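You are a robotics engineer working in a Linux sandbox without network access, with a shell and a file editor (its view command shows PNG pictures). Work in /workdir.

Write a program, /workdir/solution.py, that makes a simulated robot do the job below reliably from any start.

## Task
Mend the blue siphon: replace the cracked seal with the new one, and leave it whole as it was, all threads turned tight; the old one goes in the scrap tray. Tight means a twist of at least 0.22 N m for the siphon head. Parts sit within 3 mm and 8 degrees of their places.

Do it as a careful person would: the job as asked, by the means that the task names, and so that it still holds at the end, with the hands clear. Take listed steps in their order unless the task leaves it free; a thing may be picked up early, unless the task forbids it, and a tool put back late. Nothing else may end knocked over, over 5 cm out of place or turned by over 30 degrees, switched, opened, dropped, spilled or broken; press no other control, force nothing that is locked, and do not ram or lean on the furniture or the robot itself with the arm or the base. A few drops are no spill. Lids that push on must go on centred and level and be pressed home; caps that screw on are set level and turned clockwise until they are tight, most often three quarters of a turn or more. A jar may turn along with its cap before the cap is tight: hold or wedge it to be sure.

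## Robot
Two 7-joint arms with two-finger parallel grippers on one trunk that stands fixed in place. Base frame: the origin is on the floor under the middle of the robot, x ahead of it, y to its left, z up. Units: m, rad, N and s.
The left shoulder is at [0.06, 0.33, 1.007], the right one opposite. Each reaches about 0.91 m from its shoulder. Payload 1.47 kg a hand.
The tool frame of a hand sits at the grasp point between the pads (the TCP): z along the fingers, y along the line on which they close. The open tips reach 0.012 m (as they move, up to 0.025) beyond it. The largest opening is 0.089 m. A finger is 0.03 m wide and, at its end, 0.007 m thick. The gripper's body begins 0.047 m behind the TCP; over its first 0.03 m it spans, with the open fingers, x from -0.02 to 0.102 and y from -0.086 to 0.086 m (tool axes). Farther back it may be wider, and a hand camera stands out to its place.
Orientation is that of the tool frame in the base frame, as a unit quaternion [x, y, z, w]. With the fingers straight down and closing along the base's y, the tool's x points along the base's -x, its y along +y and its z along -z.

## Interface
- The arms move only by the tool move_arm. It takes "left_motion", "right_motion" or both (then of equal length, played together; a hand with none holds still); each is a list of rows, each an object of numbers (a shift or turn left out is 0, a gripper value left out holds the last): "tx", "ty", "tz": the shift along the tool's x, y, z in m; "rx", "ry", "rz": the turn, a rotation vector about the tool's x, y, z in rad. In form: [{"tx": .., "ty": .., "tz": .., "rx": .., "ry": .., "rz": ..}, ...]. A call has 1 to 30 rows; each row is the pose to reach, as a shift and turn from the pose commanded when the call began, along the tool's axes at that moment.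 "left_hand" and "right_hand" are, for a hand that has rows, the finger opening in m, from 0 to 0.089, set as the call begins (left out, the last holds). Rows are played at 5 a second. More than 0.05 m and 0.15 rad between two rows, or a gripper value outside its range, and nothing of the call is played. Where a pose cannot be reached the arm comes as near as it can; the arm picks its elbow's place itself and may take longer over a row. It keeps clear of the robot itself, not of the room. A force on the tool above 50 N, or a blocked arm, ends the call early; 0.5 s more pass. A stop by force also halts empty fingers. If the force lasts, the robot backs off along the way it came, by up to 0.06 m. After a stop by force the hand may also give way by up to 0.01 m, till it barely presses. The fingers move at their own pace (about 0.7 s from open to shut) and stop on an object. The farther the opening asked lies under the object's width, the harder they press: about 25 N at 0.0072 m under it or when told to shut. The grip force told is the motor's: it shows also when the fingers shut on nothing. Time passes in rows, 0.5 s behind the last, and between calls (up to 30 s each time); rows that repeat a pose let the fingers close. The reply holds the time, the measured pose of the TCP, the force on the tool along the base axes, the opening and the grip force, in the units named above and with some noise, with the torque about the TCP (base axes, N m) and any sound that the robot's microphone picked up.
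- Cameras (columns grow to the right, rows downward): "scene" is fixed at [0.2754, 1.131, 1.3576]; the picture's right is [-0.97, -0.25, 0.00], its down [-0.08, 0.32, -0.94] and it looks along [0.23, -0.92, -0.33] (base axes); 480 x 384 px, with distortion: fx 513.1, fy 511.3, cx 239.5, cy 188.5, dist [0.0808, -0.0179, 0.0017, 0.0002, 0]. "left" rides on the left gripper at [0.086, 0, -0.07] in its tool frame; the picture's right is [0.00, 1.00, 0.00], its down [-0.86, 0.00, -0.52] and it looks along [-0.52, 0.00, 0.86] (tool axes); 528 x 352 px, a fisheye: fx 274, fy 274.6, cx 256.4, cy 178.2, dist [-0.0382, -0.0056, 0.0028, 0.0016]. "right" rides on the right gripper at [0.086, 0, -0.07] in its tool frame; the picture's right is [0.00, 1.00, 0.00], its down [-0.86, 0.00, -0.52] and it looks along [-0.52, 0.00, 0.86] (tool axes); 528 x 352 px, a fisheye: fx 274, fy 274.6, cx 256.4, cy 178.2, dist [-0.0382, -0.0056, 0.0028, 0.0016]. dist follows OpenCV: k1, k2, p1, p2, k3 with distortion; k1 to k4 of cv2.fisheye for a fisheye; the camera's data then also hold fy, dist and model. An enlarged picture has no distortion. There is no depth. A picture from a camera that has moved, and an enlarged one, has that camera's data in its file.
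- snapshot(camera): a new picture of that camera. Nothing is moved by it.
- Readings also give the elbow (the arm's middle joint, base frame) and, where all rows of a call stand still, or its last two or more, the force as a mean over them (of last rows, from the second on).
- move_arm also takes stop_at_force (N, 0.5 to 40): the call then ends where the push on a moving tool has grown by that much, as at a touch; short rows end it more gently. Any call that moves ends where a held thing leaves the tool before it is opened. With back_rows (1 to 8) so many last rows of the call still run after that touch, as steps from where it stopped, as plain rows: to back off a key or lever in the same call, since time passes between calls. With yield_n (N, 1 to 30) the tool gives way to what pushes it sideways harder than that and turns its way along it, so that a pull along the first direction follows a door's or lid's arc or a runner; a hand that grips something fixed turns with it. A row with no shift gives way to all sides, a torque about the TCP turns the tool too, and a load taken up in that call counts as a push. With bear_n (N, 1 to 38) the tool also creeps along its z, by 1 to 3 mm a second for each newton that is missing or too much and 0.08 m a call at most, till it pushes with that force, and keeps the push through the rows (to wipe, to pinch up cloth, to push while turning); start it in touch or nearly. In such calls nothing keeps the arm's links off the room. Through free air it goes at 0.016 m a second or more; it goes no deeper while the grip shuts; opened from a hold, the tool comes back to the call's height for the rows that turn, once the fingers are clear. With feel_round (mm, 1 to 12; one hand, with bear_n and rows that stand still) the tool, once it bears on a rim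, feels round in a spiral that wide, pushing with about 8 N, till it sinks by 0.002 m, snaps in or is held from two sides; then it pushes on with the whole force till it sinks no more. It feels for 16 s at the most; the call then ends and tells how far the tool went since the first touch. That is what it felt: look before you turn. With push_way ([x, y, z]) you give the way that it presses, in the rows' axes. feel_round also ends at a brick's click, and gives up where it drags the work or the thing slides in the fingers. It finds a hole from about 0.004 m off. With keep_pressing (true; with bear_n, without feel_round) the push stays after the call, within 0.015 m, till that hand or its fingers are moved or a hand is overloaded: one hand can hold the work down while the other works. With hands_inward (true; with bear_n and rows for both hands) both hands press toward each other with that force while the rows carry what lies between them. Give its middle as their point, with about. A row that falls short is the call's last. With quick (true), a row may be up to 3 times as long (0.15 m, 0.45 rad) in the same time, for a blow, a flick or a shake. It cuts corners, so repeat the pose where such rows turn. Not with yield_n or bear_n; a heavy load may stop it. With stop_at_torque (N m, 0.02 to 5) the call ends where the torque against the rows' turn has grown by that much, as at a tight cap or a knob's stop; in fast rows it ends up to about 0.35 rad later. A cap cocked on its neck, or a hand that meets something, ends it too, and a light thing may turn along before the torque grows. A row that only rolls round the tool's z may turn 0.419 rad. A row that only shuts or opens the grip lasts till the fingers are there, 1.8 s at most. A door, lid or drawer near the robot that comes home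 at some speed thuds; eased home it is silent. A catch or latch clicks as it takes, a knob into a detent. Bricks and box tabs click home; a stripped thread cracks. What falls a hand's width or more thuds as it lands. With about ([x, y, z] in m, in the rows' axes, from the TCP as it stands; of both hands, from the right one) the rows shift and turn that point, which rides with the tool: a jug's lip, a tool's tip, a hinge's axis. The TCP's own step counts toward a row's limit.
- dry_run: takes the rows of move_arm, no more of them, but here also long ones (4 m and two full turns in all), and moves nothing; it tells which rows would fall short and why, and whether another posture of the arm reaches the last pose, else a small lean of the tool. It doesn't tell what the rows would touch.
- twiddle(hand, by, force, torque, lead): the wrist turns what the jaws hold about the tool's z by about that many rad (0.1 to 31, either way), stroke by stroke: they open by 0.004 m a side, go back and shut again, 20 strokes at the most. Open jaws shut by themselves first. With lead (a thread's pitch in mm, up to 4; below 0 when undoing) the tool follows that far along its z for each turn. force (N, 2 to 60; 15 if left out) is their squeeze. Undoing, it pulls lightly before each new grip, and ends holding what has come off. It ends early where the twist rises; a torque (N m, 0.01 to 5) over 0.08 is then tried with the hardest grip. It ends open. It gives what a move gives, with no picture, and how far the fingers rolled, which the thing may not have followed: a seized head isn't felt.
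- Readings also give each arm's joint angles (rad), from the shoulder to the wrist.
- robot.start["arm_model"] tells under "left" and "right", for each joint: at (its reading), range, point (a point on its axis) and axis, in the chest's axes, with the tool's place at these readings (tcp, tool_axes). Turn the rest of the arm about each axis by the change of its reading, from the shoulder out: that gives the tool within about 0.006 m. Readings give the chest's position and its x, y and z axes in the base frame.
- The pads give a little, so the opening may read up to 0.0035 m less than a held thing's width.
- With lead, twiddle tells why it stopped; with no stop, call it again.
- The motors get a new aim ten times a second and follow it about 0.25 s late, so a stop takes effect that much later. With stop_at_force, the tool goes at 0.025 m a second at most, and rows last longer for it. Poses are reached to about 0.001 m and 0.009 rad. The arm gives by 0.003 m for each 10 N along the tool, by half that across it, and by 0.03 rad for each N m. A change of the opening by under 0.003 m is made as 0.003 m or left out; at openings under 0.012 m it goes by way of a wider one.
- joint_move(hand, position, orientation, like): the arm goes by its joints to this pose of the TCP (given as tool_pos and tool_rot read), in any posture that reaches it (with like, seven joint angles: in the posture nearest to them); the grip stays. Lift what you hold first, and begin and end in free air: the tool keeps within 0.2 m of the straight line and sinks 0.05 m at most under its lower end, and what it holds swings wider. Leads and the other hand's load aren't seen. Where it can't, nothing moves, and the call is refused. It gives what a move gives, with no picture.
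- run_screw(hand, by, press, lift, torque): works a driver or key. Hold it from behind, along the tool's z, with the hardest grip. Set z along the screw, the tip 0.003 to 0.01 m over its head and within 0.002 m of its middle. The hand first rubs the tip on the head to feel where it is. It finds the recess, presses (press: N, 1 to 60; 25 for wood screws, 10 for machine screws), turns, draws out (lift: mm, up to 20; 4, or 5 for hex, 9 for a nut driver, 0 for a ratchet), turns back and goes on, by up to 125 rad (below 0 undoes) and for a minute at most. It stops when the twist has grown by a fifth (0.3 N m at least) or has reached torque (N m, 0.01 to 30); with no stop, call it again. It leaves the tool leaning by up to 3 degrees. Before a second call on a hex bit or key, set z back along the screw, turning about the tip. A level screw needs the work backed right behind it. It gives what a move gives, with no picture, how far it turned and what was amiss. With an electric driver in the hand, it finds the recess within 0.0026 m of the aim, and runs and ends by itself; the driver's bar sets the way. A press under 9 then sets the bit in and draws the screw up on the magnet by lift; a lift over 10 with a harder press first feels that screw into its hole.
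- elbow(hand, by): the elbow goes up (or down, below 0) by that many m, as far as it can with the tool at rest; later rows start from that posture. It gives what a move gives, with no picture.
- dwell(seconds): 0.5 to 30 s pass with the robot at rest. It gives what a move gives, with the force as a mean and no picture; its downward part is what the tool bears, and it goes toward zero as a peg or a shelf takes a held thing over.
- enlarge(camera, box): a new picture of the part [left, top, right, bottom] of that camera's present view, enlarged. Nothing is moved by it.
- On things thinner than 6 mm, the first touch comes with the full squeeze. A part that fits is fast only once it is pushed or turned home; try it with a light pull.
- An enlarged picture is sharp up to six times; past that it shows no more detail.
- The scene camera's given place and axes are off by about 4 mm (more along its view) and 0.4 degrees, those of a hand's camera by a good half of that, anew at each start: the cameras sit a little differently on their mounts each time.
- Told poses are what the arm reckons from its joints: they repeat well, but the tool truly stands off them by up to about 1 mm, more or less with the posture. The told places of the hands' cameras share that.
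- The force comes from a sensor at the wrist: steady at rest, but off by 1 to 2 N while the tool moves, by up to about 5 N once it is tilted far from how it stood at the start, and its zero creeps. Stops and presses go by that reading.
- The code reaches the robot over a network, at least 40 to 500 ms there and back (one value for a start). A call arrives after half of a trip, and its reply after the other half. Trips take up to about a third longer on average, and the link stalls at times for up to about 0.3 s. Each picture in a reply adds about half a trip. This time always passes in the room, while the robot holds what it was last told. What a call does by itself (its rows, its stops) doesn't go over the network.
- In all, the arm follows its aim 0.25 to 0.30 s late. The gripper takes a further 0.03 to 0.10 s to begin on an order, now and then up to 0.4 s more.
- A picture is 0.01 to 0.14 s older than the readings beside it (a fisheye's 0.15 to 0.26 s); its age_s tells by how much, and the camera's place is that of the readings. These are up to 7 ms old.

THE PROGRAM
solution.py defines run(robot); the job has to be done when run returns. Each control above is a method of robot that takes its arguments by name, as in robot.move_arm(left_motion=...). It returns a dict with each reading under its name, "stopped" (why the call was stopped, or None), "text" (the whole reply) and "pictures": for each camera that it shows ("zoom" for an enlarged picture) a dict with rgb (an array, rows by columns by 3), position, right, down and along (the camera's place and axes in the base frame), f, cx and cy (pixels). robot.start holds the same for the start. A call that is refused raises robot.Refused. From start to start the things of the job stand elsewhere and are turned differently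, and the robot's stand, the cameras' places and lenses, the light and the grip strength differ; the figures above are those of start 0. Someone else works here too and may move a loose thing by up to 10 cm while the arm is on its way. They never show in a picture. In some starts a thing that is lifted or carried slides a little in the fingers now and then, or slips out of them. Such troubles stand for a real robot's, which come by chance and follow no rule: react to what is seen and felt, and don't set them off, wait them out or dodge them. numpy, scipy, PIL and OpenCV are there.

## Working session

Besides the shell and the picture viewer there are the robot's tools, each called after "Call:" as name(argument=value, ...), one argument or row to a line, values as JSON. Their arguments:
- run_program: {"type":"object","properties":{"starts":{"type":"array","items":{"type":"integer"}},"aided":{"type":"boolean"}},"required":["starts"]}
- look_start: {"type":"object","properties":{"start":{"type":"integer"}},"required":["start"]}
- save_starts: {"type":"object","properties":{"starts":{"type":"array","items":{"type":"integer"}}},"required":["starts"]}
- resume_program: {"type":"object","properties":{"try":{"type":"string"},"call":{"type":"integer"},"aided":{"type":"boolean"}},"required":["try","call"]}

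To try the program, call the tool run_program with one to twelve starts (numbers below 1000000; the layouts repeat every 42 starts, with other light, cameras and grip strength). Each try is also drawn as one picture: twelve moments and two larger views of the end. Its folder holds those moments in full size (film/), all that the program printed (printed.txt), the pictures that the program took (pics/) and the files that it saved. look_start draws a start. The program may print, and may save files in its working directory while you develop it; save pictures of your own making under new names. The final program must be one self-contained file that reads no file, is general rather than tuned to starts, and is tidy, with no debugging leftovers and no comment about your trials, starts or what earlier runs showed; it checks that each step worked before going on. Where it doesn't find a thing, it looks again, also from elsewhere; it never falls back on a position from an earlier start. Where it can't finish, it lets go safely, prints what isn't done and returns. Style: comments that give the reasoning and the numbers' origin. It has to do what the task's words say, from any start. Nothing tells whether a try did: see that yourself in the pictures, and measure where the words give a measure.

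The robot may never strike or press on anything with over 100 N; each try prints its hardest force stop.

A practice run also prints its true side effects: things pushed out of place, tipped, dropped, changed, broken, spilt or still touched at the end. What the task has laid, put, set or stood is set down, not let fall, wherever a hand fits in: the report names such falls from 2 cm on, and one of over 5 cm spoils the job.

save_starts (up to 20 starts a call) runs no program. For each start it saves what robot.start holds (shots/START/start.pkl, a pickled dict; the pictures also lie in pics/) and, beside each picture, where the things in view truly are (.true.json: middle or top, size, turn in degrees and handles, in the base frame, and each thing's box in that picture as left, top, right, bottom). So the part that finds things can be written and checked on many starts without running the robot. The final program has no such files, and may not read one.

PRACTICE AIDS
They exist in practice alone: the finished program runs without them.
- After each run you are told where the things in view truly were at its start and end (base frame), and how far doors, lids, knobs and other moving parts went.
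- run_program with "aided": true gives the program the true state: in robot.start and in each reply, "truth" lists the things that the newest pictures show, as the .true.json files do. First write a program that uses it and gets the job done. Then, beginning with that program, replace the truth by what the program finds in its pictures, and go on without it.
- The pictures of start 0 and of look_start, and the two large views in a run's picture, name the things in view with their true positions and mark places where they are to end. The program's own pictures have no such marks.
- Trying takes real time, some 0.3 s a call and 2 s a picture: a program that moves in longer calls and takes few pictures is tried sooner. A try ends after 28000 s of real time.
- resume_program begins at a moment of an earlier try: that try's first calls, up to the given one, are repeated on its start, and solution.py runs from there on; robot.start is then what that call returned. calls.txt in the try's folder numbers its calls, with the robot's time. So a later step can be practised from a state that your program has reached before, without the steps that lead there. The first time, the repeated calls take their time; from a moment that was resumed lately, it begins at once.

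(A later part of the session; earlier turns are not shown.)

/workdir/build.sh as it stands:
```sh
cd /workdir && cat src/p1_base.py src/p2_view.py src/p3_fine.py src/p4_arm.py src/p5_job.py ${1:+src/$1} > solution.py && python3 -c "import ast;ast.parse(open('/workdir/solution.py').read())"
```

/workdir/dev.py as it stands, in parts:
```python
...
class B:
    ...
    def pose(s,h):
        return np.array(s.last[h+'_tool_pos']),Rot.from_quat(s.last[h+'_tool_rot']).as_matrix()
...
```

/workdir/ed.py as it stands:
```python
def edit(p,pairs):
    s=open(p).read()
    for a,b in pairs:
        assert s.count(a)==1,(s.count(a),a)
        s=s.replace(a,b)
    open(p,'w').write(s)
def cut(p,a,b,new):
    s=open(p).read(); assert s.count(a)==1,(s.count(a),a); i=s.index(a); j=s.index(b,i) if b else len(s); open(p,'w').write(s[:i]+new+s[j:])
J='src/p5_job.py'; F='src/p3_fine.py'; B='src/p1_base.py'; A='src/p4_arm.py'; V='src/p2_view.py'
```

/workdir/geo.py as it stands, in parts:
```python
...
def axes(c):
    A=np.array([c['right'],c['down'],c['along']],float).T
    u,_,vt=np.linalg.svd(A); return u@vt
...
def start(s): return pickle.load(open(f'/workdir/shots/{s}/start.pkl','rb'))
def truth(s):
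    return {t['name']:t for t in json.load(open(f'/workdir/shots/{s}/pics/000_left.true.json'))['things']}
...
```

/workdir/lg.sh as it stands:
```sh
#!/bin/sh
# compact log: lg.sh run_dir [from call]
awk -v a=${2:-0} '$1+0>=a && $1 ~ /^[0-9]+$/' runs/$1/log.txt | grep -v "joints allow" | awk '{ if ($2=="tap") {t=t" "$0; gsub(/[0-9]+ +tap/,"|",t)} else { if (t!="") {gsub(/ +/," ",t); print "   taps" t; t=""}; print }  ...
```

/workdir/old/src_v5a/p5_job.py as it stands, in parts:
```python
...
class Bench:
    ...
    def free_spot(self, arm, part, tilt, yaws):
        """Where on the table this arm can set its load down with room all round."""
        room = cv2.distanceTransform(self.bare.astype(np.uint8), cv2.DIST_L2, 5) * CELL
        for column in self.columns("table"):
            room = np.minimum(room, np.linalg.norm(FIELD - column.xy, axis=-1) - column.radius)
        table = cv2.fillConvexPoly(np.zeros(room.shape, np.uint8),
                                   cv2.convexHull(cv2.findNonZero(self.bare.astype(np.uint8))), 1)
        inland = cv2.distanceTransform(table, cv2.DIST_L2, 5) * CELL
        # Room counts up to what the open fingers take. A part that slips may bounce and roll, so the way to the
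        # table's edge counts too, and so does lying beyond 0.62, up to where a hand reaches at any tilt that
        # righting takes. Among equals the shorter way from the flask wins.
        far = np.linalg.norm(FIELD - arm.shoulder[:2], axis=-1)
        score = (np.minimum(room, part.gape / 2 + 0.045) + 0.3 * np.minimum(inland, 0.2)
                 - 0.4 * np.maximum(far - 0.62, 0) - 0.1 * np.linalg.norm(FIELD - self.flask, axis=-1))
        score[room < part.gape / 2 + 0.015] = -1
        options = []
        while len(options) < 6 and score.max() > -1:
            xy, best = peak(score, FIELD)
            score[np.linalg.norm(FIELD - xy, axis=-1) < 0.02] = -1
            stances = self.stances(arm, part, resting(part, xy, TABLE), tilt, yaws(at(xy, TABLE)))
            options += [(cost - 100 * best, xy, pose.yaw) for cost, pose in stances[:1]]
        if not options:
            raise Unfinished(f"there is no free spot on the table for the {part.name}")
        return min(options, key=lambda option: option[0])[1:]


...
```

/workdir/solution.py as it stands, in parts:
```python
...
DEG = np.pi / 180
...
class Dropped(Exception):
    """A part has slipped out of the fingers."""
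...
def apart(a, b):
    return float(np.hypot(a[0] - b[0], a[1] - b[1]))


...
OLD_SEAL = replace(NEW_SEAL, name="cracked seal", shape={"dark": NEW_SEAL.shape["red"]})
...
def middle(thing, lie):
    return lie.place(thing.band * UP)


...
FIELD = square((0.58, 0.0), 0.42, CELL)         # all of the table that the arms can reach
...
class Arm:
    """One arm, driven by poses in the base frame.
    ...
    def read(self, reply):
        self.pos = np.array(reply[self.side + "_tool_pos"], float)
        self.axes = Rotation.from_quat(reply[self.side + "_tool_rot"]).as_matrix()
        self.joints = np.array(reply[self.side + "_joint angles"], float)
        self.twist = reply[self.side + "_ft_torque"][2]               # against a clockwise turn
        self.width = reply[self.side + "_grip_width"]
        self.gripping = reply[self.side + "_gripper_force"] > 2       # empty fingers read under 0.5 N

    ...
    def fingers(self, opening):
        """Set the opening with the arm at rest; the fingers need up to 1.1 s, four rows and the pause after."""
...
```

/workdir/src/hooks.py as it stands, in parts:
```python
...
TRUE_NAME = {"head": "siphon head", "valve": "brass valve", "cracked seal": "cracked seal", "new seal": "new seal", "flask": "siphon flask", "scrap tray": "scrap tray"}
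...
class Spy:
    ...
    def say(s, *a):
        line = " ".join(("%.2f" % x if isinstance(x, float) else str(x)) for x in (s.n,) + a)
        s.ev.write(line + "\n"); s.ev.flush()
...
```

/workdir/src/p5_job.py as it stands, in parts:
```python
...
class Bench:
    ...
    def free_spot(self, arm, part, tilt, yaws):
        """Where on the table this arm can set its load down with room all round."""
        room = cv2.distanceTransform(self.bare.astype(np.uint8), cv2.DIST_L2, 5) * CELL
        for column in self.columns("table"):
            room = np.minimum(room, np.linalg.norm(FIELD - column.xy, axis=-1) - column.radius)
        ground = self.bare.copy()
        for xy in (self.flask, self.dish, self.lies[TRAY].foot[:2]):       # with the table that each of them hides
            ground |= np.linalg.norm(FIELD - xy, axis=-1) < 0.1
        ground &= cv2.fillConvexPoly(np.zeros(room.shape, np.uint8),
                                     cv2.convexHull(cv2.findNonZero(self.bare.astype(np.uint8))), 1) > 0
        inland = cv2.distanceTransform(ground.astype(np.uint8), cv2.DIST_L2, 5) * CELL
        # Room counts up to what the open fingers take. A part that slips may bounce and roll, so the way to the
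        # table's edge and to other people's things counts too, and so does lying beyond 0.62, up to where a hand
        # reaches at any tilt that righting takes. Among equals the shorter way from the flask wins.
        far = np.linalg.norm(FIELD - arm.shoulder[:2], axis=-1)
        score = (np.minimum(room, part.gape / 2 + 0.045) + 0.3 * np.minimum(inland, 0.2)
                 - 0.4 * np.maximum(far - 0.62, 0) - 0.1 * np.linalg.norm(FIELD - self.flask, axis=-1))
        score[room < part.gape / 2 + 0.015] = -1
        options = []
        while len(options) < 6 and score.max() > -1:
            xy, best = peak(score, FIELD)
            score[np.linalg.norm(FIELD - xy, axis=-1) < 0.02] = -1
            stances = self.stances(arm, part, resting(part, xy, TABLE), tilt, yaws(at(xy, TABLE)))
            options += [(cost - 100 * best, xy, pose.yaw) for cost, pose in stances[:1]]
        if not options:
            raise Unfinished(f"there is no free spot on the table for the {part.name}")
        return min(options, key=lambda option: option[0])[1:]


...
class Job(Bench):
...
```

View /workdir/my/t28_v5b_s.png

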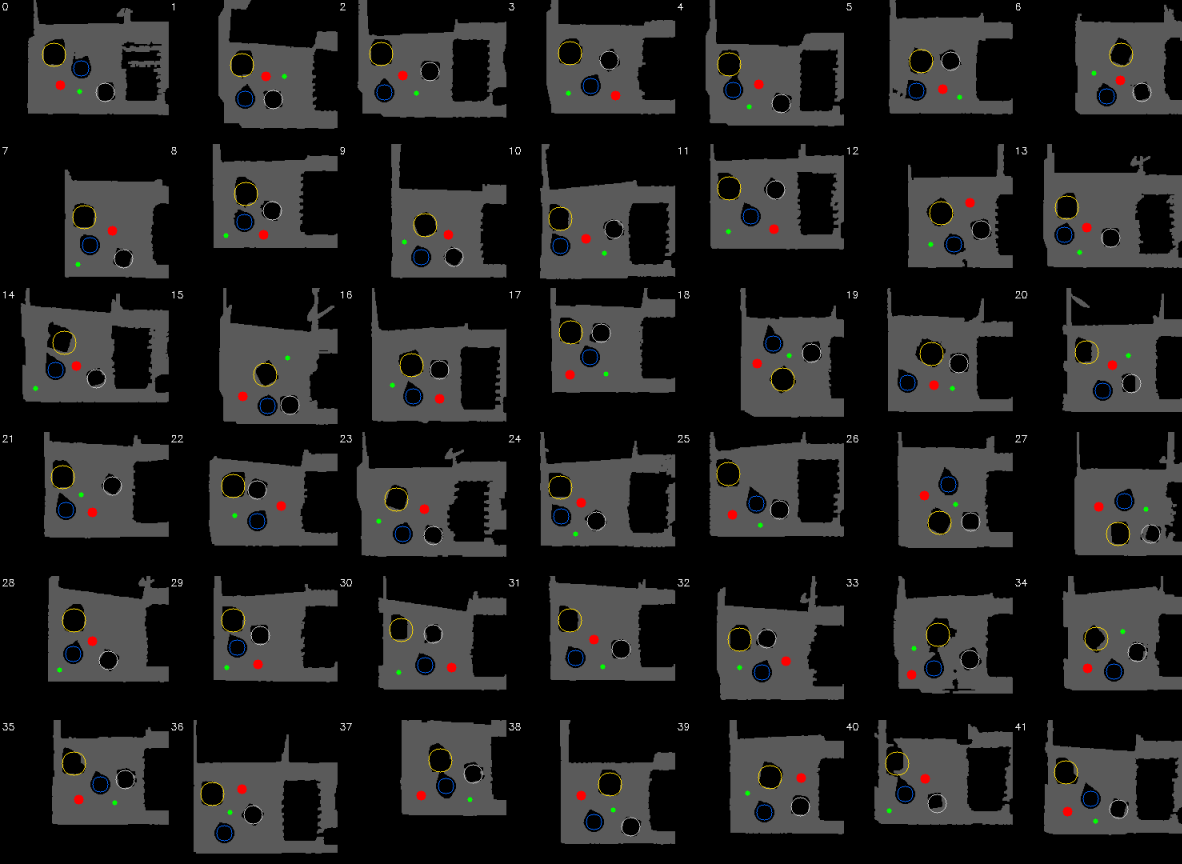

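```bash
cd /workdir && python3 - <<'E'
from ed import *
old=open('old/src_v5a/p5_job.py').read()
a=old.index("        table = cv2.fillConvexPoly"); b=old.index("        far = np.linalg.norm(FIELD - arm.shoulder")
cut(J,"        ground = self.bare.copy()","        far = np.linalg.norm(FIELD - arm.shoulder",old[a:b])
E
diff old/src_v5a/p5_job.py src/p5_job.py
cat > src/x_drop.py <<'E'


# ======== experiment: let parts fall from carrying height ========
RNG, TODO = [], {}
_play = Arm.play
def play(self, poses, opening=None, **options):
    part = self.load
    if part and not options and part.name in TODO and len(poses) >= 4 and poses[-1].pos[2] > 0.93 and self.pose.pos[2] < 0.86 + 0.2 * (part is OLD_SEAL) and apart(poses[-1].pos, JOB[0].flask) > 0.06:
        del TODO[part.name]
        k = int(RNG[0].integers(len(poses) // 2, len(poses)))
        _play(self, poses[:k])
        self.robot.say("=== drop", part.name, self.pos * 1000)
        try: _play(self, poses[k:], self.width + 0.003)
        except Dropped: raise
        self.fingers(self.width + 0.006)
        raise Dropped("let go")
    return _play(self, poses, opening, **options)
Arm.play = play
JOB = []
_survey = Bench.survey
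def survey(self):
    JOB.append(self); RNG.append(np.random.default_rng(int(abs(self.robot.start["left_tool_pos"][0]) * 1e4)))
    TODO.update({n: 1 for n in ("head", "valve", "new seal", "cracked seal")}); _survey(self)
Bench.survey = survey
_recover = Job.recover
def recover(self):
    part = next(a.load for a in self.arms if a.load)
    try: _recover(self)
    finally:
        t = self.robot.truth.get(TRUE_NAME[part.name], {})
        l = self.lies.get(part)
        print("drop", part.name, self.robot.n, t.get("centre"), t.get("tilt"), "| seen", l and np.round(middle(part, l) * 1000), l and round(np.arccos(np.clip(l.axes[2, 2], -1, 1)) / DEG))
Job.recover = recover
E
sh build.sh hooks.py && cat src/x_drop.py >> solution.py
```

```text
272c272,273
<             if score > 0.4 and all(apart(xy, other.foot) > 0.025 for other in found):
---
>             # The board has drawings of all the parts; laid onto the table, they come out beyond its foot.
>             if score > 0.4 and xy[0] < self.board + 0.02 and all(apart(xy, other.foot) > 0.025 for other in found):
763c764
<                 turner.feel_round(0.004, 8)
---
>                 turner.press(8, feel_round=4)
782c783,786
<         low = turner.yaw_range(at(self.flask, 0), 12 * DEG)[0]
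---
>         low, first = turner.yaw_range(at(self.flask, 0), 12 * DEG)[0], turner.pose.yaw
>         # The thread takes only while the head bears on it, and if it takes late, the spout ends turned.
>         turner.press(5, -12 * DEG)
>         self.turn_head(turner.pose.yaw - first)
```

Call:
run_program(
  starts=[1005,1006,1007,1008,1009,1010,1011,1012,1013,1014,1015,1016],
  aided=true,
)

```text
start 1005: the program ran to its end; ended at 614 s after 305 calls; force stops 0; side effects: ss worn was dropped, not set down; picture: runs/065_start1005/film.png
truly, at the start (base frame, m): siphon flask middle [0.499, -0.029, 0.829], turned -40.0 degrees; new seal middle [0.53, -0.205, 0.753], turned -96.0 degrees; siphon head middle [0.5, -0.03, 0.938], turned -40.0 degrees; scrap top [0.672, -0.057, 0.744], turned 168.0 degrees
truly, at the end (base frame, m): siphon flask middle [0.499, -0.03, 0.829], turned -40.0 degrees; new seal middle [0.499, -0.03, 0.92], turned -97.0 degrees; brass valve middle [0.499, -0.03, 0.936], turned -54.0 degrees; siphon head middle [0.855, -0.175, 0.77], turned -125.0 degrees; cracked seal middle [0.692, -0.09, 0.761], turned 124.0 degrees; scrap top [0.672, -0.057, 0.744], turned 168.0 degrees; grate bar middle [0.484, -0.38, 0.757], turned 0.0 degrees; grate bar middle [0.52, -0.38, 0.757], turned 0.0 degrees
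drop cracked seal 165 [0.692, -0.09, 0.761] 141 | seen [691. -94. 756.] 0
drop new seal 185 [0.528, -0.206, 0.753] 0 | seen [ 528. -206.  756.] 0
drop valve 230 [0.467, 0.084, 0.752] 0 | seen [466.  83. 752.] 0
drop head 301 [0.855, -0.175, 0.77] 123 | seen [ 861. -184.  778.] 123
Stopped: neither hand has the reach and the room to move the head.
Not done: the head back on, tight.
rel 3.0 305

start 1006: the program ran to its end; ended at 812 s after 508 calls; force stops 0; side effects: ss worn on the floor; ss worn was dropped, not set down; picture: runs/065_start1006/film.png
truly, at the start (base frame, m): siphon flask middle [0.588, 0.114, 0.829], turned -64.0 degrees; new seal middle [0.547, -0.041, 0.753], turned -83.0 degrees; siphon head middle [0.589, 0.114, 0.938], turned -64.0 degrees; scrap top [0.74, 0.155, 0.744], turned -90.0 degrees; spares dish middle [0.547, -0.041, 0.746], turned -83.0 degrees
truly, at the end (base frame, m): siphon flask middle [0.588, 0.114, 0.829], turned -62.0 degrees; new seal middle [0.74, 0.155, 0.753], turned -80.0 degrees; brass valve middle [0.504, 0.188, 0.752], turned -28.0 degrees; siphon head middle [0.68, 0.007, 0.775], turned -96.0 degrees; scrap top [0.74, 0.155, 0.744], turned -90.0 degrees
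drop cracked seal 300 [0.416, 0.673, 0.181] 27 | seen [546. -41. 756.] 0
Stopped: the cracked seal is nowhere to be seen.
Not done: the new seal into the flask; the valve into the new seal; the head back on, tight.
rel 12.0 508

start 1007: the program ran to its end; ended at 1006 s after 549 calls; force stops 0; side effects: none; picture: runs/065_start1007/film.png
truly, at the start (base frame, m): siphon flask middle [0.562, 0.03, 0.829], turned -60.0 degrees; new seal middle [0.516, -0.109, 0.753], turned -106.0 degrees; siphon head middle [0.563, 0.03, 0.938], turned -60.0 degrees; scrap top [0.69, 0.155, 0.744], turned -90.0 degrees
truly, at the end (base frame, m): siphon flask middle [0.565, 0.03, 0.829], turned -60.0 degrees; new seal middle [0.565, 0.03, 0.92], turned -99.0 degrees; brass valve middle [0.566, 0.03, 0.936], turned -18.0 degrees; siphon head middle [0.565, 0.03, 0.938], turned -66.0 degrees; cracked seal middle [0.722, 0.181, 0.761], turned 86.0 degrees; scrap top [0.692, 0.156, 0.744], turned -89.0 degrees; firebrick middle [0.478, -0.433, 0.751], turned 0.0 degrees; grate bar middle [0.484, -0.28, 0.757], turned 0.0 degrees
drop cracked seal 172 [0.53, 0.109, 0.749] 180 | seen [532. 109. 752.] 0
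drop cracked seal 215 [0.722, 0.181, 0.761] 90 | seen [725. 181. 761.] 90
drop new seal 236 [0.513, -0.109, 0.753] 0 | seen [ 514. -109.  756.] 0
drop valve 294 [0.72, 0.032, 0.75] 91 | seen [721.  33. 750.] 92
drop head 427 [0.44, 0.024, 0.765] 93 | seen [432.  14. 766.] 92
The siphon is mended.
rel 21.0 549

start 1008: the program ran to its end; ended at 583 s after 344 calls; force stops 0; side effects: ss worn on the floor; ss worn was dropped, not set down; picture: runs/065_start1008/film.png
truly, at the start (base frame, m): siphon flask middle [0.612, 0.015, 0.829], turned -98.0 degrees; new seal middle [0.502, -0.105, 0.753], turned -85.0 degrees; siphon head middle [0.612, 0.015, 0.938], turned -98.0 degrees; scrap top [0.69, 0.155, 0.744], turned -90.0 degrees; spares dish middle [0.502, -0.105, 0.746], turned -85.0 degrees; grate bar middle [0.484, -0.28, 0.757], turned 0.0 degrees; grate bar middle [0.52, -0.28, 0.757], turned 0.0 degrees; grate bar middle [0.556, -0.28, 0.757], turned 0.0 degrees; grate bar middle [0.592, -0.28, 0.757], turned 0.0 degrees
truly, at the end (base frame, m): siphon flask middle [0.612, 0.016, 0.829], turned -98.0 degrees; new seal middle [0.502, -0.105, 0.753], turned -85.0 degrees; brass valve middle [0.496, 0.019, 0.752], turned -13.0 degrees; siphon head middle [0.529, 0.112, 0.775], turned -55.0 degrees; scrap top [0.69, 0.155, 0.744], turned -90.0 degrees; firebrick middle [0.478, -0.433, 0.751], turned 0.0 degrees; grate bar middle [0.484, -0.28, 0.757], turned 0.0 degrees
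drop cracked seal 341 [0.471, 3.123, 0.017] 90 | seen [676. 191. 756.] 0
Stopped: the cracked seal is nowhere to be seen.
Not done: the new seal into the flask; the valve into the new seal; the head back on, tight.
rel 13.0 344

start 1009: the program ran to its end; ended at 1086 s after 625 calls; force stops 0; side effects: none; picture: runs/065_start1009/film.png
truly, at the start (base frame, m): siphon flask middle [0.473, 0.045, 0.829], turned -103.0 degrees; new seal middle [0.465, -0.098, 0.753], turned -83.0 degrees; siphon head middle [0.473, 0.045, 0.938], turned -103.0 degrees; scrap top [0.64, 0.055, 0.744], turned -90.0 degrees; spares dish middle [0.465, -0.098, 0.746], turned -83.0 degrees; grate bar middle [0.434, -0.38, 0.757], turned 0.0 degrees; grate bar middle [0.47, -0.38, 0.757], turned 0.0 degrees
truly, at the end (base frame, m): siphon flask middle [0.472, 0.046, 0.829], turned -100.0 degrees; new seal middle [0.472, 0.046, 0.92], turned -84.0 degrees; brass valve middle [0.473, 0.046, 0.936], turned -174.0 degrees; siphon head middle [0.472, 0.046, 0.938], turned -102.0 degrees; cracked seal middle [0.65, 0.056, 0.753], turned -176.0 degrees; scrap top [0.648, 0.055, 0.744], turned -87.0 degrees; grate bar middle [0.434, -0.38, 0.757], turned 0.0 degrees; grate bar middle [0.47, -0.38, 0.757], turned 0.0 degrees; firebrick middle [0.428, -0.533, 0.751], turned 0.0 degrees; grate bar middle [0.506, -0.38, 0.757], turned 0.0 degrees
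drop cracked seal 169 [0.533, 0.016, 0.749] 0 | seen [534.  14. 752.] 0
drop new seal 247 [0.465, -0.098, 0.753] 0 | seen [465. -99. 756.] 0
drop valve 393 [0.386, -0.233, 0.75] 91 | seen [ 386. -233.  750.] 87
drop head 482 [0.682, -0.136, 0.765] 93 | seen [ 677. -126.  766.] 91
The siphon is mended.
rel 16.0 625

start 1010: the program ran to its end; ended at 1130 s after 480 calls; force stops 0; side effects: ss head on the floor; ss worn was dropped, not set down; picture: runs/065_start1010/film.png
truly, at the start (base frame, m): siphon flask middle [0.5, 0.188, 0.829], turned -52.0 degrees; new seal middle [0.607, -0.04, 0.753], turned -94.0 degrees; siphon head middle [0.501, 0.187, 0.938], turned -52.0 degrees; scrap top [0.69, 0.205, 0.744], turned -90.0 degrees
truly, at the end (base frame, m): siphon flask middle [0.5, 0.188, 0.829], turned -53.0 degrees; new seal middle [0.5, 0.187, 0.92], turned -135.0 degrees; brass valve middle [0.5, 0.188, 0.935], turned -125.0 degrees; siphon head middle [0.375, 0.167, 0.025], turned 84.0 degrees; cracked seal middle [0.685, 0.203, 0.753], turned -45.0 degrees; scrap top [0.69, 0.205, 0.744], turned -90.0 degrees; firebrick middle [0.478, -0.383, 0.751], turned 0.0 degrees; firebrick middle [0.478, -0.469, 0.751], turned 0.0 degrees
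drop valve 143 [0.5, 0.188, 0.935] 0 | seen [500. 189. 935.] 0
drop cracked seal 193 [0.685, 0.203, 0.753] 0 | seen [686. 204. 756.] 0
drop new seal 220 [0.632, -0.118, 0.749] 0 | seen [ 632. -117.  752.] 0
drop valve 304 [0.614, 0.049, 0.752] 180 | seen [615.  50. 752.] 0
drop head 477 [0.375, 0.167, 0.025] 93 | seen [583.  97. 764.] 0
Stopped: the head is nowhere to be seen.
Not done: the head back on, tight.
rel 8.0 480

start 1011: the program ran to its end; ended at 1523 s after 639 calls; force stops 0; side effects: ss head on the floor; picture: runs/065_start1011/film.png
truly, at the start (base frame, m): siphon flask middle [0.525, -0.004, 0.829], turned -96.0 degrees; new seal middle [0.655, -0.091, 0.753], turned -58.0 degrees; siphon head middle [0.525, -0.004, 0.938], turned -96.0 degrees; scrap top [0.69, 0.105, 0.744], turned -90.0 degrees
truly, at the end (base frame, m): siphon flask middle [0.523, -0.004, 0.829], turned -96.0 degrees; new seal middle [0.522, -0.004, 0.92], turned -4.0 degrees; brass valve middle [0.521, -0.004, 0.936], turned -120.0 degrees; siphon head middle [0.177, 0.146, 0.07], turned 144.0 degrees; cracked seal middle [0.685, 0.105, 0.753], turned -105.0 degrees; scrap top [0.69, 0.105, 0.744], turned -90.0 degrees; grate bar middle [0.484, -0.33, 0.757], turned 0.0 degrees; firebrick middle [0.478, -0.483, 0.751], turned 0.0 degrees
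drop cracked seal 302 [0.667, -0.066, 0.757] 29 | seen [666. -65. 756.] 0
drop new seal 365 [0.653, -0.097, 0.753] 0 | seen [651. -97. 756.] 0
drop valve 431 [0.448, -0.017, 0.75] 91 | seen [446. -17. 750.] 93
drop head 635 [0.177, 0.146, 0.07] 88 | seen [466.  90. 764.] 0
Stopped: the head is nowhere to be seen.
Not done: the head back on, tight.
rel 2.0 639

start 1012: the program ran to its end; ended at 824 s after 456 calls; force stops 0; side effects: ss worn was dropped, not set down; picture: runs/065_start1012/film.png
truly, at the start (base frame, m): siphon flask middle [0.514, 0.133, 0.829], turned -105.0 degrees; new seal middle [0.448, -0.107, 0.753], turned -103.0 degrees; siphon head middle [0.514, 0.133, 0.938], turned -105.0 degrees; scrap top [0.64, 0.155, 0.744], turned -90.0 degrees
truly, at the end (base frame, m): siphon flask middle [0.514, 0.133, 0.829], turned -105.0 degrees; new seal middle [0.448, -0.107, 0.753], turned -103.0 degrees; brass valve middle [0.645, 0.008, 0.752], turned 160.0 degrees; siphon head middle [0.544, 0.001, 0.775], turned -125.0 degrees; cracked seal middle [0.553, 0.179, 0.756], turned -46.0 degrees; scrap top [0.616, 0.161, 0.744], turned -93.0 degrees; firebrick middle [0.428, -0.433, 0.751], turned 0.0 degrees; grate bar middle [0.434, -0.28, 0.757], turned 0.0 degrees; firebrick middle [0.428, -0.519, 0.751], turned 0.0 degrees; grate bar middle [0.47, -0.28, 0.757], turned 0.0 degrees
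drop cracked seal 178 [0.573, 0.172, 0.757] 90 | seen [571. 169. 757.] 91
Stopped: the same step keeps failing.
Not done: the cracked seal into the scrap tray; the new seal into the flask; the valve into the new seal; the head back on, tight.
rel 2.0 456

start 1013: the program ran to its end; ended at 782 s after 460 calls; force stops 0; side effects: ss worn on the floor; ss worn was dropped, not set down; picture: runs/065_start1013/film.png
truly, at the start (base frame, m): siphon flask middle [0.515, 0.063, 0.829], turned -113.0 degrees; new seal middle [0.661, -0.113, 0.753], turned -63.0 degrees; siphon head middle [0.515, 0.063, 0.938], turned -113.0 degrees; scrap top [0.658, 0.035, 0.744], turned 66.0 degrees; grate bar middle [0.484, -0.33, 0.757], turned 0.0 degrees; grate bar middle [0.52, -0.33, 0.757], turned 0.0 degrees
truly, at the end (base frame, m): siphon flask middle [0.515, 0.063, 0.829], turned -113.0 degrees; new seal middle [0.66, 0.034, 0.753], turned -52.0 degrees; brass valve middle [0.596, 0.159, 0.752], turned -170.0 degrees; siphon head middle [0.52, -0.071, 0.775], turned 140.0 degrees; scrap top [0.66, 0.034, 0.744], turned 65.0 degrees; grate bar middle [0.484, -0.33, 0.757], turned 0.0 degrees; firebrick middle [0.478, -0.483, 0.751], turned 0.0 degrees
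drop cracked seal 257 [-0.246, 0.162, 0.017] 90 | seen [ 659. -113.  759.] 20
Stopped: the cracked seal is nowhere to be seen.
Not done: the new seal into the flask; the valve into the new seal; the head back on, tight.
rel 1.0 460

start 1014: the program ran to its end; ended at 1567 s after 731 calls; force stops 0; side effects: none; picture: runs/065_start1014/film.png
truly, at the start (base frame, m): siphon flask middle [0.479, -0.048, 0.829], turned -84.0 degrees; new seal middle [0.498, -0.223, 0.753], turned -77.0 degrees; siphon head middle [0.479, -0.048, 0.938], turned -84.0 degrees; scrap top [0.685, -0.124, 0.744], turned -20.0 degrees; spares dish middle [0.498, -0.223, 0.746], turned -77.0 degrees; grate bar middle [0.484, -0.43, 0.757], turned 0.0 degrees; grate bar middle [0.52, -0.43, 0.757], turned 0.0 degrees; grate bar middle [0.556, -0.43, 0.757], turned 0.0 degrees
truly, at the end (base frame, m): siphon flask middle [0.479, -0.047, 0.829], turned -83.0 degrees; new seal middle [0.479, -0.047, 0.92], turned 155.0 degrees; brass valve middle [0.479, -0.047, 0.936], turned -31.0 degrees; siphon head middle [0.661, -0.363, 0.797], turned 132.0 degrees; cracked seal middle [0.686, -0.124, 0.753], turned -80.0 degrees; scrap top [0.685, -0.124, 0.744], turned -20.0 degrees; grate bar middle [0.484, -0.43, 0.757], turned 0.0 degrees; grate bar middle [0.52, -0.43, 0.757], turned 0.0 degrees
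drop cracked seal 165 [0.61, -0.104, 0.749] 0 | seen [ 610. -104.  752.] 0
drop new seal 229 [0.453, -0.249, 0.757] 141 | seen [ 454. -248.  756.] 41
drop valve 470 [0.406, 0.026, 0.751] 132 | seen [407.  27. 752.] 132
drop head 727 [0.661, -0.363, 0.797] 136 | seen [ 628. -268.  764.] 0
Stopped: the head is nowhere to be seen.
Not done: the head back on, tight.
rel 28.0 731

start 1015: the program ran to its end; ended at 770 s after 447 calls; force stops 0; side effects: ss worn was dropped, not set down; picture: runs/065_start1015/film.png
truly, at the start (base frame, m): siphon flask middle [0.454, -0.025, 0.829], turned -114.0 degrees; new seal middle [0.389, -0.193, 0.753], turned -105.0 degrees; siphon head middle [0.453, -0.026, 0.938], turned -114.0 degrees; scrap top [0.59, 0.005, 0.744], turned -90.0 degrees; spares dish middle [0.389, -0.193, 0.746], turned -105.0 degrees
truly, at the end (base frame, m): siphon flask middle [0.454, -0.026, 0.829], turned -114.0 degrees; new seal middle [0.389, -0.193, 0.753], turned -105.0 degrees; brass valve middle [0.502, -0.136, 0.752], turned 102.0 degrees; siphon head middle [0.693, -0.173, 0.775], turned -74.0 degrees; cracked seal middle [0.55, -0.412, 0.777], turned 156.0 degrees; scrap top [0.59, 0.005, 0.744], turned -90.0 degrees; grate bar middle [0.384, -0.43, 0.757], turned 0.0 degrees; grate bar middle [0.42, -0.43, 0.757], turned 0.0 degrees; grate bar middle [0.456, -0.43, 0.757], turned 0.0 degrees; grate bar middle [0.492, -0.43, 0.757], turned 0.0 degrees; firebrick middle [0.378, -0.583, 0.751], turned 0.0 degrees; grate bar middle [0.528, -0.43, 0.757], turned 0.0 degrees
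drop cracked seal 308 [0.55, -0.412, 0.777] 180 | seen [ 389. -194.  760.] 33
Stopped: the right arm was stopped on its way: the arm fell short.
Not done: the cracked seal into the scrap tray; the new seal into the flask; the valve into the new seal; the head back on, tight.
rel 9.0 447

start 1016: the program ran to its end; ended at 609 s after 350 calls; force stops 1, the hardest at 50 N; side effects: ss worn was dropped, not set down; picture: runs/065_start1016/film.png
truly, at the start (base frame, m): siphon flask middle [0.562, 0.044, 0.829], turned -99.0 degrees; new seal middle [0.625, -0.095, 0.753], turned -107.0 degrees; siphon head middle [0.562, 0.043, 0.938], turned -99.0 degrees; scrap top [0.716, 0.032, 0.744], turned -80.0 degrees
truly, at the end (base frame, m): siphon flask middle [0.56, 0.044, 0.829], turned -99.0 degrees; new seal middle [0.717, 0.032, 0.753], turned -44.0 degrees; siphon head middle [0.505, -0.074, 0.775], turned -65.0 degrees; cracked seal middle [0.543, -0.029, 0.757], turned -153.0 degrees; scrap top [0.717, 0.032, 0.744], turned -80.0 degrees
drop cracked seal 169 [0.522, -0.04, 0.757] 90 | seen [623. -95. 756.] 0
Stopped: the left arm was stopped on its way: stopped in row 3 (left hand): the force on the tool passed its limit at 50 N (the readings are from after the stop); the commanded pose is now the measured one.
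Not done: the cracked seal into the scrap tray; the new seal into the flask; the valve into the new seal; the head back on, tight.
rel 25.0 350
```

```bash
cd /workdir; sh lg.sh 065_start1016 150 170 | sed 's/array//g' | head -40; echo; sh lg.sh 065_start1012 176 150 | sed 's/array//g; s/ dg \[[^]]*\]//' | head -36
```

```text
150 take left cracked seal -> True
151 === drop cracked seal [655.8 30.7 989.3]
152 ! left [('heard', 'thud')]
158 look l cracked seal NONE None
163 look l cracked seal NONE None
166 scan left cracked seal -> [([626.1, -89.2, 744. ]), ([677.5, 59. , 740. ]), ([684.3, -14.3, 740. ])]
169 look l cracked seal yaw 200 [623.8 -94.5 754.3] q [1.0] dg [-2.3 -5.3 1.3]
169 recover -> None
169 choose_hand cracked seal tray -> ('left', 93, 4)
172 look l cracked seal yaw 93 [622.8 -93.4 755.6] y -63.4 lean 16 q [0.48] dg [-1.8 3.5 3. ]
175 look l cracked seal yaw 183 [623.8 -94.7 754.4] q [0.96] dg [0.3 0. 1.4]
183 take left cracked seal -> True
187 look l scrap tray yaw 113 [715.9 31.9 754. ] y 10.1 lean 0 q [0.76] dg [-4.1 -0.1 0. ] err [-1.1 -0.1 0. ] -80.00 0
192 lower left -> 0.10
197 look l scrap tray yaw 156 [715.8 31.9 754. ] y 10.1 lean 0 q [0.77] dg [-0.1 -0.1 0. ] err [-1.2 -0.1 0. ] -80.00 0
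200 look l cracked seal NONE None
203 look l cracked seal NONE None
206 scan left cracked seal -> [([678. , 58.5, 740. ]), ([741.7, 68.9, 740. ]), ([683.7, -9. , 740. ])]
209 look l cracked seal NONE None
212 look l cracked seal NONE None
215 look l cracked seal NONE None
218 look l cracked seal NONE None
223 look l cracked seal NONE None
228 look l cracked seal NONE None
231 scan left cracked seal -> [([751.2, 66.1, 740. ]), ([678.9, 60.4, 740. ]), ([690.4, -5.2, 740. ])]
234 look l cracked seal NONE None
237 look l cracked seal NONE None
240 look l cracked seal NONE None
243 look l cracked seal NONE None
246 look l cracked seal NONE None
249 look l cracked seal NONE None
253 scan left cracked seal -> []
257 scan left cracked seal -> [([879., 84., 740.]), ([757.3, 82.1, 740. ]), ([765.3, 290.2, 744. ])]
261 look l cracked seal NONE None
266 look l cracked seal NONE None
270 look l cracked seal NONE None
273 look l cracked seal NONE None
276 look l cracked seal NONE None
279 look l cracked seal NONE None
282 scan left cracked seal -> [([679.4, 62.9, 740. ]), ([689.6, 263.1, 744. ]), ([592.3, 80.5, 740. ])]

178 look l cracked seal yaw 76 [572.3 172. 756.9] y -121.8 lean 91 q [0.31] err [-0.7 0. -0.1] -31.00 90
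178 recover -> None
178 choose_hand cracked seal tray -> ('left', 238, -12)
184 look l cracked seal yaw 308 [573.2 171.5 757.1] y -121.1 lean 92 q [0.3] err [ 0.2 -0.5 0.1] -31.00 90
192 take left cracked seal -> False
192 move cracked seal tray -> None
192 choose_hand cracked seal tray -> ('left', 239, -12)
197 look l cracked seal yaw 309 [573.1 171.6 757. ] y -121.1 lean 92 q [0.0] err [ 0.1 -0.4 0. ] -31.00 90
205 take left cracked seal -> False
205 move cracked seal tray -> None
205 choose_hand cracked seal tray -> ('left', 239, -12)
210 look l cracked seal yaw 309 [572.8 171.7 757. ] y -121.1 lean 92 q [0.0] err [-0.2 -0.3 1. ] -31.00 90
218 take left cracked seal -> False
218 move cracked seal tray -> None
218 choose_hand cracked seal tray -> ('left', 239, -12)
223 look l cracked seal yaw 309 [569.1 173.6 757. ] y -121.7 lean 92 q [0.18] err [ 0.1 -1.4 0. ] -32.00 90
231 take left cracked seal -> False
231 move cracked seal tray -> None
231 choose_hand cracked seal tray -> ('left', 238, -12)
236 look l cracked seal yaw 318 [568.5 173.4 756.9] y -122.9 lean 86 q [0.0] err [-0.5 -1.6 -0.1] -32.00 90
244 take left cracked seal -> False
244 move cracked seal tray -> None
244 choose_hand cracked seal tray -> ('left', 237, -12)
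249 look l cracked seal yaw 317 [568.9 173.5 756.9] y -122.9 lean 86 q [0.0] err [-0.1 -1.5 -0.1] -32.00 90
257 take left cracked seal -> False
257 move cracked seal tray -> None
257 choose_hand cracked seal tray -> ('left', 237, -12)
262 look l cracked seal yaw 317 [564.7 175.8 756.9] y -122.9 lean 86 q [0.28] err [-0.3 -1.2 -0.1] -32.00 90
270 take left cracked seal -> False
270 move cracked seal tray -> None
270 choose_hand cracked seal tray -> ('left', 237, -20)
275 look l cracked seal yaw 117 [564.3 175.8 756.8] y -122.6 lean 90 q [0.38] err [-0.7 -1.2 -0.2] -32.00 90
283 take left cracked seal -> False
283 move cracked seal tray -> None
283 choose_hand cracked seal tray -> ('left', 237, -20)
288 look l cracked seal yaw 107 [564.5 175.8 756.8] y -122.7 lean 90 q [0.0] err [-0.5 -1.2 -0.2] -32.00 90
```

```bash
cd /workdir && p(){ awk -v a=$2 -v b=$3 '$1>=a && $1<=b' runs/$1/moves.txt | sed 's/ q\[.*el\[[^]]*\]//' | cut -c1-170; }; p 065_start1012 186 192;  p 065_start1012 201 205; echo; sh lg.sh 065_start1016 325 150 | sed 's/array//g; s/ dg \[[^]]*\]//' | head -12; grep -B2 -A1 "50 N" runs/065_start1016/moves.txt | sed 's/ q\[.*el\[[^]]*\]//' | cut -c1-170; cat h5.py | head -30; grep -n -A3 "SIGHT\b" /dev/null
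```

```text
186 t363.3 l n9 [0.5741, 0.1721, 0.9476] yaw -121.4 tilt -12.1 F[0.1, -0.6, 0.3] T[0.08, 0.01, -0.03] w0.0514 0.2  []
187 t364.9 l n4 [0.5746, 0.1725, 0.8168] yaw -121.2 tilt -12.1 F[0.2, -0.3, -0.1] T[0.03, 0.03, -0.01] w0.0514 0.1  []
190 t368.6 l n5 [0.5739, 0.1729, 0.7971] yaw -121.2 tilt -12.1 F[0.0, -0.3, -0.3] T[0.03, 0.0, 0.0] w0.0514 0.0  []
191 t370.5 l n5 [0.5745, 0.1727, 0.7895] yaw -121.2 tilt -12.1 F[0.2, -0.1, 0.5] T[0.02, 0.01, -0.01] w0.0514 0.2 stopped in row 5 (left hand): the force on the tool chan
192 t371.9 l n3 [0.5731, 0.1733, 0.8157] yaw -120.9 tilt -11.8 F[0.1, -0.2, -0.3] T[0.02, 0.02, -0.01] w0.0514 0.0  []
203 t389.2 l n5 [0.5741, 0.1736, 0.7971] yaw -121.1 tilt -12.1 F[0.0, -0.4, -0.2] T[0.04, 0.01, -0.01] w0.0514 0.1  []
204 t391.0 l n5 [0.5749, 0.172, 0.7885] yaw -121.2 tilt -11.9 F[0.0, 0.1, -0.1] T[-0.01, 0.02, 0.0] w0.0514 0.0 stopped in row 5 (left hand): the force on the tool change
205 t392.4 l n3 [0.5722, 0.1735, 0.8165] yaw -120.6 tilt -11.9 F[0.0, -0.4, -0.4] T[0.04, 0.0, -0.01] w0.0514 0.1  []

326 look l cracked seal yaw 294 [522.8 -41.4 756.3] y -67.2 lean 68 q [0.27] err [ 0.8 -1.4 -0.7] -157.00 90
334 look l cracked seal yaw 293 [543.6 -30.4 756.4] y -66.2 lean 69 q [0.34] err [ 0.6 -1.4 -0.6] -153.00 90
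337 look l cracked seal yaw 293 [543.7 -30.3 756.3] y -63.2 lean 68 q [0.31] err [ 0.7 -1.3 -0.7] -153.00 90
337 take left cracked seal -> False
337 move cracked seal tray -> None
337 choose_hand cracked seal tray -> ('left', 117, -12)
342 look l cracked seal yaw 167 [542.5 -29. 756.8] y -63.8 lean 90 q [0.43] err [-0.5 -0. -0.2] -153.00 90
345 ! left stopped in row 3 (left hand): the force on the tool passed its limit at 50 N (the readings are from after the stop); the commanded pose is 
345 Traceback (most recent call last):
345 calls 345
343 t594.3 l n2 [0.5053, -0.0275, 0.9268] yaw 166.6 tilt 0.1 F[-0.8, 0.0, 0.2] T[-0.02, -0.11, -0.01] w0.0524 0.0  []
344 t596.4 l n7 [0.5462, -0.0358, 0.9269] yaw 116.3 tilt -11.7 F[-0.6, 0.0, 0.4] T[-0.04, -0.08, -0.01] w0.0524 0.0  []
345 t597.9 l n3 [0.5457, -0.035, 0.8265] yaw 116.2 tilt -12.1 F[-0.2, 0.4, 2.2] T[-0.05, -0.01, 0.0] w0.0524 0.2 stopped in row 3 (left hand): the force on the tool passe
346 t599.7 l n4 [0.5454, -0.0352, 0.8255] yaw 116.3 tilt -12.3 F[-0.3, 0.0, 0.0] T[-0.02, -0.03, -0.01] w0.0764 0.1  []
from h1 import *
import glob,os
from multiprocessing import Pool
def tube(radius,*ends):
    (x0,z0),(x1,z1)=ends; lean=np.arctan2(x1-x0,z1-z0)
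    return Rotation.from_euler('y',lean).apply(turned((radius,0),(radius,np.hypot(x1-x0,z1-z0))))+np.array([x0,0,z0])/1000
FULL={"red":HEAD.shape["red"],"grey":HEAD.shape["grey"]+[turned((26,0),(26,20)),np.r_[tube(5,(20,52),(45,52)),tube(5,(48,49.5),(48.5,48.5))],tube(5,(48,49.5),(54.5,33.5))]}
def all_looks(pattern):
    out=[]
    for d in sorted(glob.glob(pattern)):
        if not os.path.exists(d+'/looks.json'): continue
        zs=sorted(glob.glob(d+'/pics/*_zoom.png'), key=lambda p:int(os.path.basename(p).split('_')[0]))
        cams=[np.array(json.load(open(z[:-4]+'.json'))['position']) for z in zs]; i=0
        for l in json.load(open(d+'/looks.json')):
            j=next((j for j in range(i,len(zs)) if np.allclose(cams[j],l['cam'],atol=2e-4)),None)
            if j is None: continue
            l['png']=zs[j]; i=j+1; out.append(l)
    return out
def view_of(l):
    v=load(l['png'])
    if l['b'] is not None: v.position=v.position+np.array(l['axes'])@l['b']
    return v
def one(l):
    v=view_of(l); g=Lie(np.array(l['guess']),np.array(l['gaxes'])); res=[]
    for shape in (HEAD.shape,FULL):
        lies=[resting(HEAD,middle(HEAD,g),floor_of(HEAD,g),yaw_of(g.axes)+y*DEG) for y in HEAD.yaws]
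        sc,r=match(v,shape,lies,.035)[0]
        s0,_=settle(v,shape,r,SLIDE,SPIN)
        s,lie=settle(v,shape,r,SLIDE,SPIN,RISE); dz=lie.foot[2]-g.foot[2]
        lie=levelled(v,HEAD,lie,floor_of(HEAD,g))
```

```bash
cd /workdir && for s in 1014 1009; do echo == $s; sh lg.sh 065_start$s 165 130 | grep -v "NONE\|look\|tap\|seating" | sed 's/array//g; s/ dg \[[^]]*\]//' | awk '{printf "%s; ", $0} END{print ""}' | sed 's/ -> None//g; s/choose_hand/ch/g; s/left/l/g; s/right/r/g; s/cracked seal/old/g' | cut -c1-2600; done
```

```text
== 1014
165 recover; 165 ch old tray -> ('r', -198, 0); 181 take r old -> True; 190 lower r -> -0.10; 198 move old tray; 198 ch new seal flask -> ('r', -226, 0); 210 take r new seal -> True; 211 === drop new seal [ 496.5 -222.2 930.3]; 212 ! r [('heard', 'thud')]; 223 scan r new seal -> [([ 454.5, -246.1, 740. ]), ([ 608.1, -229. , 740. ])]; 229 recover; 229 ch new seal table -> ('l', 13, 0); 247 take l new seal -> False; 247 move new seal flask; 247 ch new seal table -> ('l', -6, -25); 260 take l new seal -> False; 260 move new seal flask; 260 ch new seal table -> ('l', -26, -25); 273 take l new seal -> False; 273 move new seal flask; 273 ch new seal table -> ('l', 34, -25); 288 take l new seal -> True; 294 lower l -> -4.80; 303 move new seal flask; 303 ch new seal table -> ('l', 260, -25); 320 take l new seal -> True; 326 lower l -> 1.50; 335 move new seal flask; 335 ch new seal table -> ('l', 91, -20); 347 take l new seal -> True; 352 lower l -> -0.20; 366 calibrate l new seal -> [([ 0.3, -0.7, 0. ]), ([-1.8, 1.2, -0.6])]; 369 move new seal flask; 369 ch new seal flask -> ('l', 260, 0); 386 take l new seal -> True; 395 lower l -> -0.20; 400 move new seal flask; 400 ch valve flask -> ('l', 168, 0); 415 take l valve -> True; 416 === drop valve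 [603.6 -14.7 906. ]; 417 ! l [('heard', 'thud')]; 431 scan l valve -> [([661.3, -72.6, 740. ])]; 440 scan l valve -> [([658.7, -72. , 740. ])]; 450 scan l valve -> [([736.2, -98.8, 740. ])]; 459 scan l valve -> []; 462 scan l valve -> [([408.2, 27.5, 740. ])]; 470 recover; 470 ch valve table -> ('l', -12, -25); 483 take l valve -> True; 485 KICK [ 0. 98. 0. -45.] ([0.479, -0.047, 0.92], 0, [0.593, 0.012, 0.906], 86, 485) [0.629, -0.268, 0.775]; 489 lower l -> 3.20; 498 move valve flask; 498 ch valve table -> ('l', 57, 12); 510 take l valve -> True; 515 lower l -> 3.10; 527 move valve flask; 527 ch valve table -> ('l', 57, 12); 539 take l valve -> True; 544 lower l -> 3.40; 556 move valve flask; 556 ch valve table -> ('l', 60, -12); 570 take l valve -> True; 575 lower l -> 1.70; 581 move valve flask; 581 ch valve flask -> ('l', 79, 0); 593 take l valve -> True; 601 lower l -> 0.10; 606 move valve flask; 620 take r head -> True; 621 === drop head [ 628. -267.8 968.8]; 622 ! r [('heard', 'thud')]; 633 scan r head -> [([ 668. , -152.3, 740. ])]; 642 scan r head -> [([ 686.9, -159.3, 740. ]), ([ 662.1, -150.1, 740. ])]; 658 scan r head -> [([ 730.3, -374.6, 740. ]), ([ 700.3, -156.9, 740. ])]; 673 scan r head -> [([ 668.2, -100.5, 744. ]), ([ 704.2, -144.5, 744. ]), ([ 662.3, -139.5, 744. ])]; 694 scan r head -> [([ 661.8, -10
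== 1009
165 scan l old -> [([533.2, 15. , 740. ]), ([614.6, 83.7, 744. ]), ([607.8, -82.5, 740. ])]; 169 recover; 169 ch old tray -> ('l', 156, -12); 180 take l old -> False; 180 move old tray; 180 ch old tray -> ('l', 186, -12); 193 take l old -> False; 193 move old tray; 193 ch old tray -> ('l', 286, 32); 208 take l old -> True; 217 lower l -> 0.10; 226 move old tray; 226 ch new seal flask -> ('l', 223, 0); 240 take l new seal -> True; 241 === drop new seal [465.3 -98.7 952.5]; 242 ! l [('heard', 'thud')]; 247 recover; 247 ch new seal flask -> ('l', 223, 0); 258 take l new seal -> True; 267 lower l -> -0.00; 272 move new seal flask; 272 ch valve flask -> ('l', 174, 0); 286 take l valve -> True; 287 === drop valve [542.2 -26.1 927.8]; 288 ! l [('heard', 'thud')]; 302 scan l valve -> [([609. , 13.7, 740. ]), ([605. , 93.7, 740. ])]; 320 scan l valve -> [([611.1, 12.8, 740. ]), ([606. , 86.8, 740. ])]; 338 scan l valve -> [([603.7, 14.8, 740. ]), ([688.9, 17.7, 740. ])]; 353 scan l valve -> [([601.9, 90.9, 740. ]), ([604.9, 7.9, 740. ]), ([685. , 94.9, 740. ])]; 381 scan l valve -> []; 384 scan l valve -> []; 387 scan l valve -> [([ 384.9, -233.6, 740. ])]; 393 recover; 393 ch valve table -> ('l', -29, -25); 404 take l valve -> True; 410 lower l -> 1.00; 416 move valve flask; 416 ch valve flask -> ('l', 173, 0); 432 take l valve -> True; 440 lower l -> 5.90; 447 move valve flask; 460 take l head -> True; 461 === drop head [592.7 -81.2 983.5]; 462 ! l [('heard', 'thud')]; 473 scan l head -> [([ 680.5, -132.4, 740. ]), ([639.7, 19.7, 740. ]), ([666.3, 29.6, 740. ])]; 482 recover; 482 ch head table -> ('r', -246, -25); 496 take r head -> True; 501 lower r -> -0.80; 515 calibrate r head -> [([ 3.5, -0.2, -0.3]), ([-1.4, 0.6, 6.1])]; 518 move head table; 518 set_head_on -> False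; 532 take l head -> True; 552 lower l -> 6.40; 553 ! l stopped in row 3 (l hand): it sank and bears again, or is held from two sides; the commanded pose is now the measure; 554 set_head_on -> True; 558 leave_head -> 981; 568 leave_head -> 801; 578 leave_head -> 621; 588 leave_head -> 441; 598 leave_head -> 261; 608 leave_head -> 81; 619 leave_head -> -2; 623 screw_head_down -> True; 625 calls 625; 
```

```bash
cd /workdir && ls runs/065_start1016/film | tr '\n' ' '; python3 - <<'E'
import cv2,glob
fs=sorted(glob.glob('/workdir/runs/065_start1016/pics/*_zoom.png'),key=lambda p:int(p.split('/')[-1].split('_')[0]))[-1:]
im=cv2.imread('/workdir/runs/065_start1016/film.png'); print(im.shape)
z=cv2.imread(fs[0]); z=cv2.resize(z,(400,400))
import numpy as np
cv2.imwrite('/workdir/my/m1016.png',np.hstack([im[600:1000,60:1280],z]))
E
p(){ awk -v a=$2 -v b=$3 '$1>=a && $1<=b' runs/$1/moves.txt | sed 's/ q\[.*el\[[^]]*\]//' | cut -c1-150; }; p 065_start1016 327 331
```

```text
00_0s.png 01_29s.png 02_59s.png 03_86s.png 04_110s.png 05_142s.png 06_191s.png 07_241s.png 08_299s.png 09_372s.png 10_495s.png 11_609s.png (1000, 1280, 3)
327 t571.4 l n2 [0.5254, -0.0484, 0.8575] yaw -67.3 tilt 11.7 F[-0.1, 0.0, 0.2] T[-0.02, -0.01, 0.0] w0.0524 0.0  []
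328 t572.6 l n2 [0.5253, -0.0492, 0.8209] yaw -67.4 tilt 11.7 F[-2.2, 0.5, 5.7] T[-0.1, 0.01, -0.01] w0.0553 2.5  []
331 t575.6 l n2 [0.5252, -0.0477, 0.8552] yaw -67.4 tilt 12.0 F[-0.3, -0.2, 0.0] T[0.01, -0.03, -0.01] w0.0521 0.1  []
```

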